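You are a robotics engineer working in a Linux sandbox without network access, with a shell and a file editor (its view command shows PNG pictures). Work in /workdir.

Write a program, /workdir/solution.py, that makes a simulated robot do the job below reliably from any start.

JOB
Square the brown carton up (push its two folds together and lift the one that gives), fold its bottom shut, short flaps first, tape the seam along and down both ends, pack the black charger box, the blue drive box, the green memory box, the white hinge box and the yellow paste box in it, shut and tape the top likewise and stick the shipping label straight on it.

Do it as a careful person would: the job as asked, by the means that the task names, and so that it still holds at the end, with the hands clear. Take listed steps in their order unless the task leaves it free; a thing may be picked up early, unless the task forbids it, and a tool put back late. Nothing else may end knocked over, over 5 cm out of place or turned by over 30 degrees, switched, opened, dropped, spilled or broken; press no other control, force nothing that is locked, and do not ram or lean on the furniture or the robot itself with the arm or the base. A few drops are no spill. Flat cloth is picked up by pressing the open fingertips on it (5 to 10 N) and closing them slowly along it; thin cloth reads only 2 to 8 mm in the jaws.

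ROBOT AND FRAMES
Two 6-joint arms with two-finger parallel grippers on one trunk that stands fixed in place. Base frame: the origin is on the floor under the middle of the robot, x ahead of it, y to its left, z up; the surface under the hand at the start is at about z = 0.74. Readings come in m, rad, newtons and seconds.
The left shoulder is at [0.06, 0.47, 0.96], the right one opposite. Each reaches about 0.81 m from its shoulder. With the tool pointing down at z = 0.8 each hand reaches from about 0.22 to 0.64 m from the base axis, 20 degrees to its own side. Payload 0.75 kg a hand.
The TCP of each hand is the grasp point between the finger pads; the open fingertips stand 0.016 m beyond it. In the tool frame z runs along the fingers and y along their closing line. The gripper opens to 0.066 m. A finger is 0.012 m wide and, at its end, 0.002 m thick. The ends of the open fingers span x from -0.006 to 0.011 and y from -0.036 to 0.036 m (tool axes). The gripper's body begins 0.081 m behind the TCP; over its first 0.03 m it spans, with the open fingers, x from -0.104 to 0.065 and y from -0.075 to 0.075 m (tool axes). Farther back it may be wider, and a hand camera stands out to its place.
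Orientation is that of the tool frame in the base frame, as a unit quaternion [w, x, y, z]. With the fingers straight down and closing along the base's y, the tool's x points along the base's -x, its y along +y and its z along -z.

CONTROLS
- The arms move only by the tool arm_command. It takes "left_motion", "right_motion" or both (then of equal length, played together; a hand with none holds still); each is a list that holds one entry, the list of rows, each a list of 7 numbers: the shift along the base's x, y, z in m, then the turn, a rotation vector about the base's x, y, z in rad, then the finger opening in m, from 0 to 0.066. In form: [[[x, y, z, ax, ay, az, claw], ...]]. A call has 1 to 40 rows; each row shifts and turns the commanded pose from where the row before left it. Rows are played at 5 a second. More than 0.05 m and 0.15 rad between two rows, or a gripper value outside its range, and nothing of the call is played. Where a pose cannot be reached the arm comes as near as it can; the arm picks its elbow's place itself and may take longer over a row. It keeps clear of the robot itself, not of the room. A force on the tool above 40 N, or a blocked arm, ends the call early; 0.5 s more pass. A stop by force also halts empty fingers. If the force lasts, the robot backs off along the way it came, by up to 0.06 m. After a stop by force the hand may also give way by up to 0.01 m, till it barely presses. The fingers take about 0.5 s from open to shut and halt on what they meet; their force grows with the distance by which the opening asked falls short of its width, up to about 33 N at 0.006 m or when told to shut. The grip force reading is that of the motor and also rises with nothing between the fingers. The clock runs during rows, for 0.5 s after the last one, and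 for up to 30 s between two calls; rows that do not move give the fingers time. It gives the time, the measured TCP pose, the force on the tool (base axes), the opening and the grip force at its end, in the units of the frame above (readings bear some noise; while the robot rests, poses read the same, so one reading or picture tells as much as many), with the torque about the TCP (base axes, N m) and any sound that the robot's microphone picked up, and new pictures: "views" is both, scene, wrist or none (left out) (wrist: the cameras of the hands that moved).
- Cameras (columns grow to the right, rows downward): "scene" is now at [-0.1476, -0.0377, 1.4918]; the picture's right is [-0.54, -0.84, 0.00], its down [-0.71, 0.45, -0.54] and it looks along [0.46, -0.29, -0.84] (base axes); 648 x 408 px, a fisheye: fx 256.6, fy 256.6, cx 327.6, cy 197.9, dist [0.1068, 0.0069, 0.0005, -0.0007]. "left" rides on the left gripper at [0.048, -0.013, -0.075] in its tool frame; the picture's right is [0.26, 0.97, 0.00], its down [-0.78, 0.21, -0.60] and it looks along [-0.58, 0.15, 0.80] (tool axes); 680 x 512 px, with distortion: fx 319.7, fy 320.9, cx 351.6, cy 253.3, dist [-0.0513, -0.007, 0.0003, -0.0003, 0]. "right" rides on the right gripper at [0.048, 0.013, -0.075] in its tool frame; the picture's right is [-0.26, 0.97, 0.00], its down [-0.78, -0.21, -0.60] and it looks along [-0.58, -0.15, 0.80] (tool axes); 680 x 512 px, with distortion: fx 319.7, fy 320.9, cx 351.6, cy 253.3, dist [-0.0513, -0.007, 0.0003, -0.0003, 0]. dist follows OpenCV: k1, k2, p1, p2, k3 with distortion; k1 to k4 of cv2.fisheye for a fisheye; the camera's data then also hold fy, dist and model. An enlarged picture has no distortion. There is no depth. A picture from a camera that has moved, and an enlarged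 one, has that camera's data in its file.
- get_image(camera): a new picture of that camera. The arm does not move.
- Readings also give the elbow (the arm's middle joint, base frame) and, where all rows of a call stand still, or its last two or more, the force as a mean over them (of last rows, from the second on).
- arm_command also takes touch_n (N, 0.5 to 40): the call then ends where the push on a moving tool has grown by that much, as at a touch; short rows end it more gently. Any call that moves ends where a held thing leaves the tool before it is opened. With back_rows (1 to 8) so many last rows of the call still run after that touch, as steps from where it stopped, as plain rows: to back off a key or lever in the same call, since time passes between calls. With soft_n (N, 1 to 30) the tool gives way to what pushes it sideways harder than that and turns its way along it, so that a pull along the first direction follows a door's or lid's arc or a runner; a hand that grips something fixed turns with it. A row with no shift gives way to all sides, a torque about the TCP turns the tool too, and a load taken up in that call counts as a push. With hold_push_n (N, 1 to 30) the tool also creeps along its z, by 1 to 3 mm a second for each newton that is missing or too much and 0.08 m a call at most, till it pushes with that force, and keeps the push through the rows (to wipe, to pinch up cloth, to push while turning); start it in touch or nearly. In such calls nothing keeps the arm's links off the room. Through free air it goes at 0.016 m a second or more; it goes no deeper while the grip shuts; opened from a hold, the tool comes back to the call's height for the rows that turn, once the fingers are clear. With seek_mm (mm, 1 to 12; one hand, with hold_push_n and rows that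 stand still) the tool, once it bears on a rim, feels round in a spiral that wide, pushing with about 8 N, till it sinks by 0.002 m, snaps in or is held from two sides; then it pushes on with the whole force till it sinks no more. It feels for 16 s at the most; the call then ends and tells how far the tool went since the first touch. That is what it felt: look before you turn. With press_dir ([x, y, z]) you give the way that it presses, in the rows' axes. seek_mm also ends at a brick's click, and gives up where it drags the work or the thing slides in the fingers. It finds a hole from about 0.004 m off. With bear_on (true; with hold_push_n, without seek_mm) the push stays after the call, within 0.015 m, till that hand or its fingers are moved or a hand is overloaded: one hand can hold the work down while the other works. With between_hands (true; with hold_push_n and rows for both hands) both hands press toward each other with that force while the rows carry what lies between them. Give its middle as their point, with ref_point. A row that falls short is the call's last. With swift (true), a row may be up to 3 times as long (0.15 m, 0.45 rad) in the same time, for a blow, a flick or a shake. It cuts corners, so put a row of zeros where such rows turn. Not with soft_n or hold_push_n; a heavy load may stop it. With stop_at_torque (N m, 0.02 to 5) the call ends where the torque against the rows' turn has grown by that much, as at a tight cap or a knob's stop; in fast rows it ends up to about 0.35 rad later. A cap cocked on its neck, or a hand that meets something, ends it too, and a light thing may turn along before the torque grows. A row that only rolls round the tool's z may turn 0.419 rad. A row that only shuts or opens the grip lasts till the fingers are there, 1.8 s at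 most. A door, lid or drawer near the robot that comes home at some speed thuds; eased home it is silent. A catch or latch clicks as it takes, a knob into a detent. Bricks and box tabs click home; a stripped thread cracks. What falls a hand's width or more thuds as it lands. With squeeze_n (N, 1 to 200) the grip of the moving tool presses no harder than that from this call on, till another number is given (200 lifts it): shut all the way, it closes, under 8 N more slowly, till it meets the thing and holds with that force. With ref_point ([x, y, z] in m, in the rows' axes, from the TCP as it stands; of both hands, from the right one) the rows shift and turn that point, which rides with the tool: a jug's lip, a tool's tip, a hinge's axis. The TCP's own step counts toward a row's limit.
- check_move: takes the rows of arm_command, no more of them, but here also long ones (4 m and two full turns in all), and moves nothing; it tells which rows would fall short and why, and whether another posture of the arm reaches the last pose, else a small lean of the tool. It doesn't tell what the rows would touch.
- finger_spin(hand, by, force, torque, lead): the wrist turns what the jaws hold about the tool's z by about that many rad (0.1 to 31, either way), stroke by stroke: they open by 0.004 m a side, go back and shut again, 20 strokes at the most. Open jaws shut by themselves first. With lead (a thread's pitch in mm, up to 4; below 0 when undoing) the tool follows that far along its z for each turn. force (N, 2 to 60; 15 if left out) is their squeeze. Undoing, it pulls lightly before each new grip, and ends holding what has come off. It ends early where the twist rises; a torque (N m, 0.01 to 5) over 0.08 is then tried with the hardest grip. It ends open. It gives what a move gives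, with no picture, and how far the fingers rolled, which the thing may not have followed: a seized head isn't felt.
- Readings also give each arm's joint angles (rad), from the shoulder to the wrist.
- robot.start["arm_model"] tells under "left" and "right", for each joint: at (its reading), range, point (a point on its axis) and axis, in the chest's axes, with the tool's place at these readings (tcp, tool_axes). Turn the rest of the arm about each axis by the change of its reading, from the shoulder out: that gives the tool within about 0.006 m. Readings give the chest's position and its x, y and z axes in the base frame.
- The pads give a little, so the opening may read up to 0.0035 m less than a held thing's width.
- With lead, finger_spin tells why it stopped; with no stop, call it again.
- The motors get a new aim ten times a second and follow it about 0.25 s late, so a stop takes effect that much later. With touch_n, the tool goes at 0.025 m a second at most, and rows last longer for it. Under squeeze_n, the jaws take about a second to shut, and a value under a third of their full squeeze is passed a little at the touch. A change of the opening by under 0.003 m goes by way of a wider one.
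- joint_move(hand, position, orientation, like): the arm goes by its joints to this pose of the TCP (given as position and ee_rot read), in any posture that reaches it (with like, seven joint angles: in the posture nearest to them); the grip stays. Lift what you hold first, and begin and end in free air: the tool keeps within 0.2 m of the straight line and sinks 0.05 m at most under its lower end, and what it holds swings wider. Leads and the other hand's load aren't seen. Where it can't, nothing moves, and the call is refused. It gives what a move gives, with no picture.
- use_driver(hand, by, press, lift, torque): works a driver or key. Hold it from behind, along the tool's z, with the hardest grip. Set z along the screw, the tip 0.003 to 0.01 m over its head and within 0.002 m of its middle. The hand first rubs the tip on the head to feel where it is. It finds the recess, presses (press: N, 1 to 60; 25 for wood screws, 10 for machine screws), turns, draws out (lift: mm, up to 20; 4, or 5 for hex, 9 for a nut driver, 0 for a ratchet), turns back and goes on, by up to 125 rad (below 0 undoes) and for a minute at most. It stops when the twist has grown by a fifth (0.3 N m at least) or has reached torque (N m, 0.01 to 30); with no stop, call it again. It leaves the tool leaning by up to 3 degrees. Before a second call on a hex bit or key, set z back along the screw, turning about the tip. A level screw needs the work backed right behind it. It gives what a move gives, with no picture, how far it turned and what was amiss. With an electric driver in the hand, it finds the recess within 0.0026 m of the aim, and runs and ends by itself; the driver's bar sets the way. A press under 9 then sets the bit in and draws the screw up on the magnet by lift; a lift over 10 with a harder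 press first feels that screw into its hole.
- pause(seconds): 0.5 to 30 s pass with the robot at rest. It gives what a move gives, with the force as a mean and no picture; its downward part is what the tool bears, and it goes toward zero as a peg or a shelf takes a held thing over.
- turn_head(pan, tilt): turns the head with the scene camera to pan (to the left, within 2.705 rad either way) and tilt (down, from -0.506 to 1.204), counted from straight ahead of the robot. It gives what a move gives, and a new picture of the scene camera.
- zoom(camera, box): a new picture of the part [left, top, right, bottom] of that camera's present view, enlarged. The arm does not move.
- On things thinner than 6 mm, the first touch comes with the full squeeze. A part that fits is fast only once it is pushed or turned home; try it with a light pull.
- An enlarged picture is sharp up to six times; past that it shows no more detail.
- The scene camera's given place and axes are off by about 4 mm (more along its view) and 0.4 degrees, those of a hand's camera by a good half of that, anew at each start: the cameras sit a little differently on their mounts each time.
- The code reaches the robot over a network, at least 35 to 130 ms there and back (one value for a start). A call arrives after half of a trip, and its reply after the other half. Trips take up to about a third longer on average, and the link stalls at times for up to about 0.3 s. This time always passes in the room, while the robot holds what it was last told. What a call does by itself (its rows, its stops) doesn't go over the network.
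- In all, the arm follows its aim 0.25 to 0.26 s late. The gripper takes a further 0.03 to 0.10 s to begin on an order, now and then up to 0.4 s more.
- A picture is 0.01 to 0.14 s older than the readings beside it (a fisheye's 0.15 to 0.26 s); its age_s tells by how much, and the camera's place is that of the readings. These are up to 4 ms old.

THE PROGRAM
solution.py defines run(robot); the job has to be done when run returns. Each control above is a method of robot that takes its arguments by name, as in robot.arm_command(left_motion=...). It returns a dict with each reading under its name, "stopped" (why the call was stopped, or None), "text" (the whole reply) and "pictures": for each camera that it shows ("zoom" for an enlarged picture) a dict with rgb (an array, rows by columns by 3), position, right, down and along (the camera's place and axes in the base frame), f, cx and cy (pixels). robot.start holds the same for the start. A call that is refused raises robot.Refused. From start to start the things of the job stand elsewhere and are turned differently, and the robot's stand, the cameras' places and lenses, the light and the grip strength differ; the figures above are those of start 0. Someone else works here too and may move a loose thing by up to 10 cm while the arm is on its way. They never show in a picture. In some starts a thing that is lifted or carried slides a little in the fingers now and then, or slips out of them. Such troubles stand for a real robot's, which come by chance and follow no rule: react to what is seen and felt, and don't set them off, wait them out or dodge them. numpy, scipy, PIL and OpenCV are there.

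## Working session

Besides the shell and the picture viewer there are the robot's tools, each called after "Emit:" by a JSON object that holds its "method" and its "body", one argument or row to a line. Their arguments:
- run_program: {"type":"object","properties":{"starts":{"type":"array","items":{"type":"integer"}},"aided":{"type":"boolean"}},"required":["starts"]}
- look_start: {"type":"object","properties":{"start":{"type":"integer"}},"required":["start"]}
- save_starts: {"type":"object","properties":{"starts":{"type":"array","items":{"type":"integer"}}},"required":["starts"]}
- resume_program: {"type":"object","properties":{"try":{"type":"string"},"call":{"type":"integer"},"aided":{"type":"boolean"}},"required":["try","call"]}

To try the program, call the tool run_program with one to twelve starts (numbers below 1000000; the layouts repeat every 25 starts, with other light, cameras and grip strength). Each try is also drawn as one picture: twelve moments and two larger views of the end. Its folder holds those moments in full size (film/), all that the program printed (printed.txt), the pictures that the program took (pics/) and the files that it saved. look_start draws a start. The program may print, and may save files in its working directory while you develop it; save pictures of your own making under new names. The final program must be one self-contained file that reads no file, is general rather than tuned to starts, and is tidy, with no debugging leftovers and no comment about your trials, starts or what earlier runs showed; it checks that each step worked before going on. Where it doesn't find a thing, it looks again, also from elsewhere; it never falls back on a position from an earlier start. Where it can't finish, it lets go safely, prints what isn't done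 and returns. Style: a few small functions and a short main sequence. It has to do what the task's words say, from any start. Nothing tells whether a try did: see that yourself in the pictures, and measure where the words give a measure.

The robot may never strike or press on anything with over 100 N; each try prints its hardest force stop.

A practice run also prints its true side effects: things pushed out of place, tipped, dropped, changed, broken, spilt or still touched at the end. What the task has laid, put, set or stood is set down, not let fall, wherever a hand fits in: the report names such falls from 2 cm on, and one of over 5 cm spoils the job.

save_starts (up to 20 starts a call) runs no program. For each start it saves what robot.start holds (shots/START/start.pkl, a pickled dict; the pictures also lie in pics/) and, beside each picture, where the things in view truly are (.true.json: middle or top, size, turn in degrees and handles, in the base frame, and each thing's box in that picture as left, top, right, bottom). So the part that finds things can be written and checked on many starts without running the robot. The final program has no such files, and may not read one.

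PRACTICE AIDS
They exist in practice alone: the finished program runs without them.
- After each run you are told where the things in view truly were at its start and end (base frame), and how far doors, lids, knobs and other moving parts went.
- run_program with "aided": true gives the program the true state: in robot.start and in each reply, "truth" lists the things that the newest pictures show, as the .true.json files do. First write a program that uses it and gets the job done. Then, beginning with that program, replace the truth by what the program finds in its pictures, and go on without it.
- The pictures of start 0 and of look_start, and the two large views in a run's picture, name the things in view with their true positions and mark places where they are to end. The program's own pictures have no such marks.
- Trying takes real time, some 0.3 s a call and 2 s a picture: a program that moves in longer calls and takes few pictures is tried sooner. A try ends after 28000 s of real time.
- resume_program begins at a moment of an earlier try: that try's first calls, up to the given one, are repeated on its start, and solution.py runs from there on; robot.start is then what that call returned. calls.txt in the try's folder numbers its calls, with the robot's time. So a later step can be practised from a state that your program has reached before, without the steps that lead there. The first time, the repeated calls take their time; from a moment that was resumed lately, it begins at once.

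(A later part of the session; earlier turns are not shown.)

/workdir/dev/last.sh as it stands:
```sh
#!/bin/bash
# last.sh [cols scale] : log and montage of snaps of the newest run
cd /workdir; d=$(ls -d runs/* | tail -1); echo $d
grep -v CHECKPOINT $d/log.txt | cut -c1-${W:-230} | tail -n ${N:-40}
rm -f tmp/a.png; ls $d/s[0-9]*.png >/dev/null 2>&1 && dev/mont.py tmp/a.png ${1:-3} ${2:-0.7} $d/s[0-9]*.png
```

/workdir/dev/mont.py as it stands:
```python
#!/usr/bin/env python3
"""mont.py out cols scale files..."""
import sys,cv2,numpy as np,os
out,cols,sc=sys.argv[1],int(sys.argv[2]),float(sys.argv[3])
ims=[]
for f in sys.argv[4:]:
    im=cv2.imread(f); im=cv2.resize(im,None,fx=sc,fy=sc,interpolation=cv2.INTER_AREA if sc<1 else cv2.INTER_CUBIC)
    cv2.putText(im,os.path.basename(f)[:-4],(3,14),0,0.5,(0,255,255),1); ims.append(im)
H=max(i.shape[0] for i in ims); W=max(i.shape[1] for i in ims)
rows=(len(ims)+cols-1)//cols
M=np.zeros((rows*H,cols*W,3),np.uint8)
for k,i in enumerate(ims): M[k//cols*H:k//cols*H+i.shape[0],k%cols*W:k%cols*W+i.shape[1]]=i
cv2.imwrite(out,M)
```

Emit:
{"method": "resume_program", "body": {
  "try": "045_start19",
  "call": 54,
  "aided": true
}}

```text
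start 19: the program ran to its end; ended at 224 s after 26 calls; force stops 1, the hardest at 42 N; side effects: sp gun is still touched; picture: runs/046_start19/film.png
truly, at the start (base frame, m): brown carton middle [0.46, -0.025, 0.742], turned -90.0 degrees; black charger box middle [0.313, 0.214, 0.758], turned -87.0 degrees; brown carton inside top [0.415, -0.025, 0.833], turned -90.0 degrees; blue drive box middle [0.425, 0.274, 0.751], turned 50.0 degrees; green memory box middle [0.642, 0.118, 0.749], turned -72.0 degrees; white hinge box middle [0.668, -0.095, 0.754], turned 164.0 degrees; yellow paste box middle [0.648, -0.287, 0.751], turned -82.0 degrees; shipping label middle [0.558, 0.25, 0.815], turned -90.0 degrees; brown carton back bottom flap middle [0.364, -0.205, 0.752], turned to 0.0 degrees (shut 90.0, open 0.0); label feeder middle [0.581, 0.25, 0.777], turned -90.0 degrees; brown carton back wall middle [0.46, -0.205, 0.752], turned to 178.0 degrees (shut 90.0, open 0.0); brown carton front bottom flap middle [0.364, -0.025, 0.742], turned to 0.0 degrees (shut 90.0, open 0.0); brown carton left bottom flap middle [0.368, 0.005, 0.749], turned to 0.0 degrees (shut 90.0, open 0.0); lithium cell middle [0.396, 0.393, 0.755], turned 90.0 degrees; lithium cell middle [0.434, 0.393, 0.755], turned -90.0 degrees; brown carton left wall middle [0.46, 0.005, 0.749], turned to 2.0 degrees (shut 90.0, open 0.0)
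truly, at the end (base frame, m): brown carton middle [0.358, -0.247, 0.881], turned -56.0 degrees; black charger box middle [0.313, 0.214, 0.758], turned -87.0 degrees; blue drive box middle [0.425, 0.274, 0.751], turned 50.0 degrees; green memory box middle [0.642, 0.118, 0.749], turned -72.0 degrees; white hinge box middle [0.668, -0.095, 0.754], turned 164.0 degrees; shipping label middle [0.558, 0.25, 0.815], turned -90.0 degrees; red tape gun middle [0.467, -0.455, 1.077], turned 65.0 degrees; brown carton left bottom flap middle [0.392, -0.136, 0.929], turned to 88.9 degrees (shut 90.0, open 0.0); brown carton back bottom flap middle [0.484, -0.17, 0.96], turned to 52.0 degrees (shut 90.0, open 0.0); brown carton left wall middle [0.368, -0.097, 0.881], turned to 88.3 degrees (shut 90.0, open 0.0); brown carton front bottom flap middle [0.388, -0.227, 0.96], turned to 52.7 degrees (shut 90.0, open 0.0); brown carton back wall middle [0.514, -0.15, 0.881], turned to 91.7 degrees (shut 90.0, open 0.0); brown carton right bottom flap middle [0.479, -0.261, 0.929], turned to 89.1 degrees (shut 90.0, open 0.0); brown carton left top flap middle [0.368, -0.097, 0.789], turned to -0.0 degrees (shut 90.0, open 0.0); brown carton back top flap middle [0.514, -0.149, 0.785], turned to -0.7 degrees (shut 90.0, open 0.0); brown carton front top flap middle [0.359, -0.247, 0.785], turned to 2.0 degrees (shut 90.0, open 0.0)
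truly, parts that move: brown carton back bottom flap turns from 90 (shut) to 0 (open) degrees: 0 at the start, 0 to 89.1 on the way, 52 at the end; brown carton back wall turns from 90 (shut) to 0 (open) degrees: 178 at the start, 45 to 178 on the way, 91.7 at the end; brown carton front bottom flap turns from 90 (shut) to 0 (open) degrees: 0 at the start, 0 to 90 on the way, 52.7 at the end; brown carton left bottom flap turns from 90 (shut) to 0 (open) degrees: 0 at the start, 0 to 143.5 on the way, 88.9 at the end; brown carton left wall turns from 90 (shut) to 0 (open) degrees: 2 at the start, 2 to 135 on the way, 88.3 at the end; brown carton left top flap turns from 90 (shut) to 0 (open) degrees: 0 at the start, 0 to 0 on the way, -0 at the end; brown carton front top flap turns from 90 (shut) to 0 (open) degrees: 0 at the start, -0.2 to 2 on the way, 2 at the end; brown carton right wall turns from 90 (shut) to 0 (open) degrees: 2 at the start, 2 to 135 on the way, 88.3 at the end
ck short 62
ck long 74
ERR a move was cut short (stopped in row 11 (right hand): the force on the tool passed its limit at 42 N (the readings are f ['main', 'tape_seam', 'enter', 'travel', 'move']
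```

```bash
cd /workdir; sed -i 's/cut -c1-${W:-230}/grep -vE "\\] (way|plan|box) " | sed -E "s\/ \\[[-0-9. ]{20,}\\]\/\/g; s\/ r[0-9.]+ F\/ F\/g" | cut -c1-${W:-230}/' dev/last.sh; W=190 N=60 dev/last.sh 3 0.6
```

```text
runs/046_start19
[55] t133  R p[ 0.536 -0.374  1.012] e[0 0 2] F[3 0 0] w66.0 
[56] t139  L p[ 0.321 -0.032  1.007] e[ 1 -1  0] F[-3  5 -1] w65.9 
[57] t140  L p[ 0.335 -0.055  0.979] e[-1  0  2] F[-3  5 -1] w65.9  R p[ 0.52  -0.348  0.981] e[-1  2  1] F[6 0 0] w66.0  
[58] t146  L p[ 0.36  -0.093  0.883] e[ 0  1 -3] F[ 5 -9  2] w65.9 R p[ 0.496 -0.313  0.887] e[ 0 -2 -1] F[-7  4  0] w66.0 
[59] t166  L p[ 0.359 -0.092  0.884] e[-1  2 -2] F[ 3 -5  0] w65.9 R p[ 0.499 -0.317  0.887] e[ 3 -6 -1] F[-3  3  1] w66.0 {'seconds': 20}
[60] snap short ([0.353, -0.252, 0.881], -57.0, 90, [0.24, 0.101, 0.004]) {'lw': 89.8, 'rw': 89.8, 'lbf': 143.5, 'rbf': 146.0, 'ltf': -0.0, 'rtf': 0.0, 'bw': 90.2, 'bbf': 0.0}
[61] t171  L p[ 0.336 -0.052  1.066] e[ 2  0 -1] F[ 0  0 -3] w65.9 R p[ 0.49  -0.362  1.071] e[-1 -2  0] F[-4 -1 -3] w66.0 
[62] snap carton1 ([0.352, -0.253, 0.881], -57.0, 90, [0.24, 0.101, 0.004]) {'rbf': 89.1, 'lbf': 87.6, 'lw': 89.6, 'fbf': 0.4, 'rw': 89.6, 'bbf': 0.0, 'bw': 90.4, 'ltf': -0.0}
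[62] carton off [-0.148 -2.32 ] 0.0 h -0.5 wall 89.6
[63] t178  R p[ 0.278 -0.212  1.052] e[0 0 0] F[2 4 1] w0.1 
[64] t184  L p[ 0.489 -0.061  1.048] e[1 0 0] F[0 0 1] w0.2 
[65] t185  L p[ 0.479 -0.067  1.007] e[ 2  1 -1] F[1 0 1] w0.2  R p[ 0.289 -0.207  1.012] e[ 0 -2  0] F[0 1 2] w0.1  
[66] t187  L p[ 0.461 -0.079  1.004] e[ 9  5 -3] F[ 7 -3 -1] w0.2  R p[ 0.312 -0.191  1.011] e[-2 -2  0] F[-5 -4 -1] w0.1  
[67] t188  L p[ 0.455 -0.083  1.003] e[17 11  1] F[9 0 0] w0.2  R p[ 0.326 -0.182  1.007] e[-2 -2  1] F[-7 -6  1] w0.1  
[68] t190  L p[ 0.447 -0.09   0.998] e[22 12  6] F[7 1 5] w0.2  R p[ 0.34  -0.173  0.997] e[-1 -1  0] F[-6 -4  3] w0.1  
[69] t191  L p[ 0.43  -0.101  0.985] e[15  7  6] F[4 3 5] w0.2  R p[ 0.35  -0.166  0.984] e[-2 -1  1] F[-6 -5  5] w0.1  
[70] t192  L p[ 0.41  -0.113  0.948] e[5 2 2] F[1 0 6] w0.2  R p[ 0.36  -0.159  0.952] e[-1  0  2] F[0 0 7] w0.1  
[71] t201  L p[ 0.408 -0.113  0.944] e[ 3  2 -2] F[0 0 5] w0.2 R p[ 0.36  -0.159  0.95 ] e[-1  0  0] F[0 1 6] w0.1 {'seconds': 8}
[72] snap long ([0.36, -0.246, 0.881], -56.0, 90, [0.24, 0.101, 0.004]) {'lbf': 89.8, 'fbf': 90.0, 'lw': 88.3, 'bbf': 89.1, 'bw': 91.7, 'rbf': 89.8, 'ltf': -0.0, 'ftf': 0.5}
[73] t204  L p[ 0.418 -0.038  1.03 ] e[ 1 -1 -2] F[ 4 -4 -1] w0.2  R p[ 0.295 -0.201  1.054] e[-1  0 -2] F[ 0  1 -2] w0.1  
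[74] snap carton1 ([0.358, -0.247, 0.881], -56.0, 90, [0.24, 0.101, 0.004]) {'fbf': 52.7, 'lbf': 88.9, 'bbf': 52.0, 'lw': 88.3, 'bw': 91.7, 'rbf': 89.1, 'ltf': -0.0, 'ftf': 2.0}
[74] carton off [6.002 5.996] 1.2723 h -0.5 wall 88.3
[75] t212  R p[ 0.396 -0.496  0.858] e[0 0 0] F[ 1 -1  1] w44.6 
[76] t214  R p[ 0.397 -0.497  0.759] e[0 0 1] F[1 0 2] w44.6  
[77] t216  R p[ 0.397 -0.497  0.759] e[1 0 1] F[2 0 5] w22.0  
[78] t220  R p[ 0.395 -0.498  0.976] e[-1 -1 -2] F[ 1 -1 -8] w21.3  
[79] t223  R p[ 0.458 -0.522  1.092] e[-165  -67   22] F[ 1 -1 -2] w21.3  stopped in row 11 (right hand): the force on the tool passed its limit at 42 N (the readings are from after the stop
[80] t224  L p[ 0.417 -0.036  1.031] e[ 0  1 -1] F[-1  0  1] w0.2 R p[ 0.457 -0.522  1.091] e[-1  0 -1] F[-1  1 -5] w21.3 
[80] Traceback (most recent call last):
  File "solution.py", line 1149, in run
    try: main(robot)
         ~~~~^^^^^^^
  File "solution.py", line 1158, in main
    tape_seam(rig,c); find_carton(rig,c); checkpoint(rig,'taped')
    ~~~~~~~~~^^^^^^^
  File "solution.py", line 988, in tape_seam
    rig.enter(first, shut)
    ~~~~~~~~~^^^^^^^^^^^^^
  File "solution.py", line 479, in enter
    self.travel(plan.arm, plan.postures[0], plan.opening if not len(plan.arm.carried) else plan.arm.opening)
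    ~~~~~~~~~~~^^^^^^^^^^^^^^^^^^^^^^^^^^^^^^^^^^^^^^^^^^^^^^^^^^^^^^^^^^^^^^^^^^^^^^^^^^^^^^^^^^^^^^^^^^^^^
  File "solution.py", line 471, in travel
    self.move({arm: thinned(way, arm.goal)}, speed=0.24, spin=0.72)
    ~~~~~~~~~^^^^^^^^^^^^^^^^^^^^^^^^^^^^^^^^^^^^^^^^^^^^^^^^^^^^^^
  File "solution.py", line 398, in move
    raise Failed(f"a move was cut short ({reply['stopped'] or 'out of reach'})")
<run_path>.Failed: a move was cut short (stopped in row 11 (right hand): the force on the tool passed its limit at 42 N (the readings are from after the stop); the commanded pose is now the 
```

View /workdir/tmp/a.png

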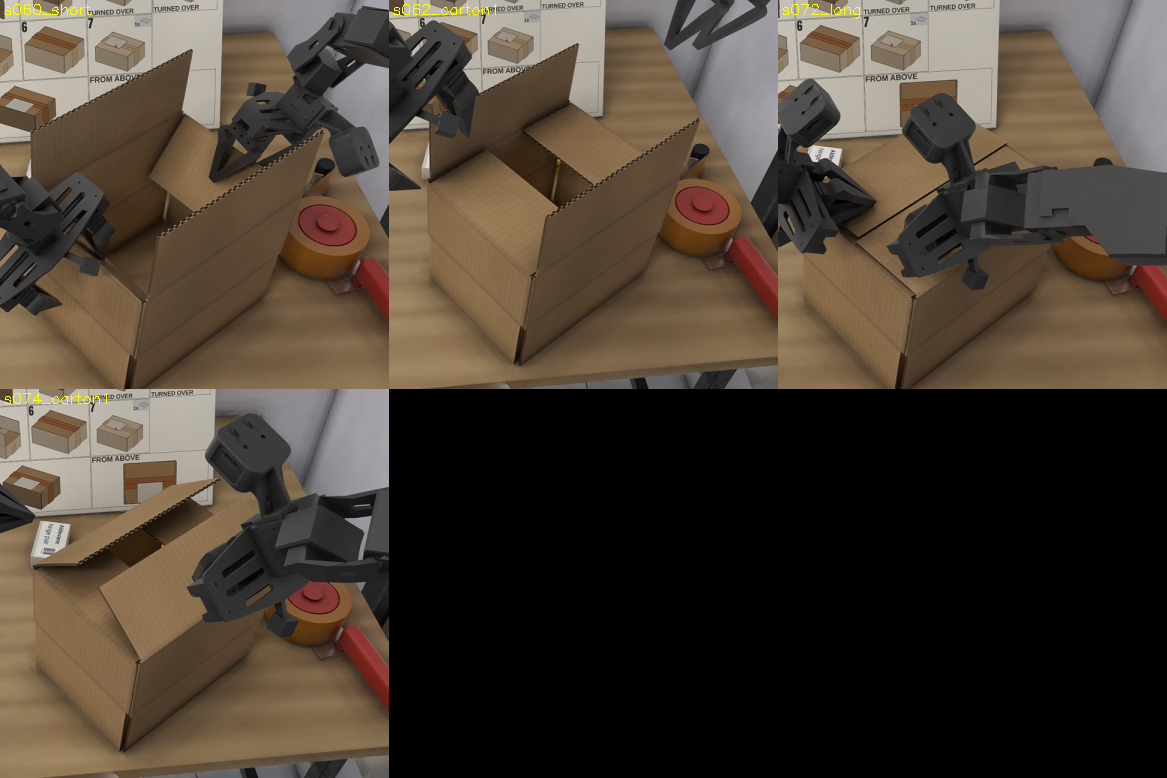

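```bash
cd /workdir && ls && wc -l src/*.py dev/*.py
```

```text
dev
pics
runs
shots
solution.py
src
start0
tmp
   183 src/10_geometry.py
   322 src/20_robot.py
   128 src/30_calibrate.py
    69 src/40_things.py
   185 src/60_carton.py
   127 src/70_tape.py
     9 dev/build.py
    23 dev/calib_start.py
  1014 dev/core.py
     7 dev/dry.py
    31 dev/dv.py
     5 dev/e.py
    47 dev/exp1.py
    44 dev/fiterr.py
   104 dev/harness.py
    30 dev/kin.py
    46 dev/lib0.py
    13 dev/mont.py
    39 dev/pickposes.py
    83 dev/sfm.py
    67 dev/sim.py
    30 dev/truthsense.py
  2606 total
```

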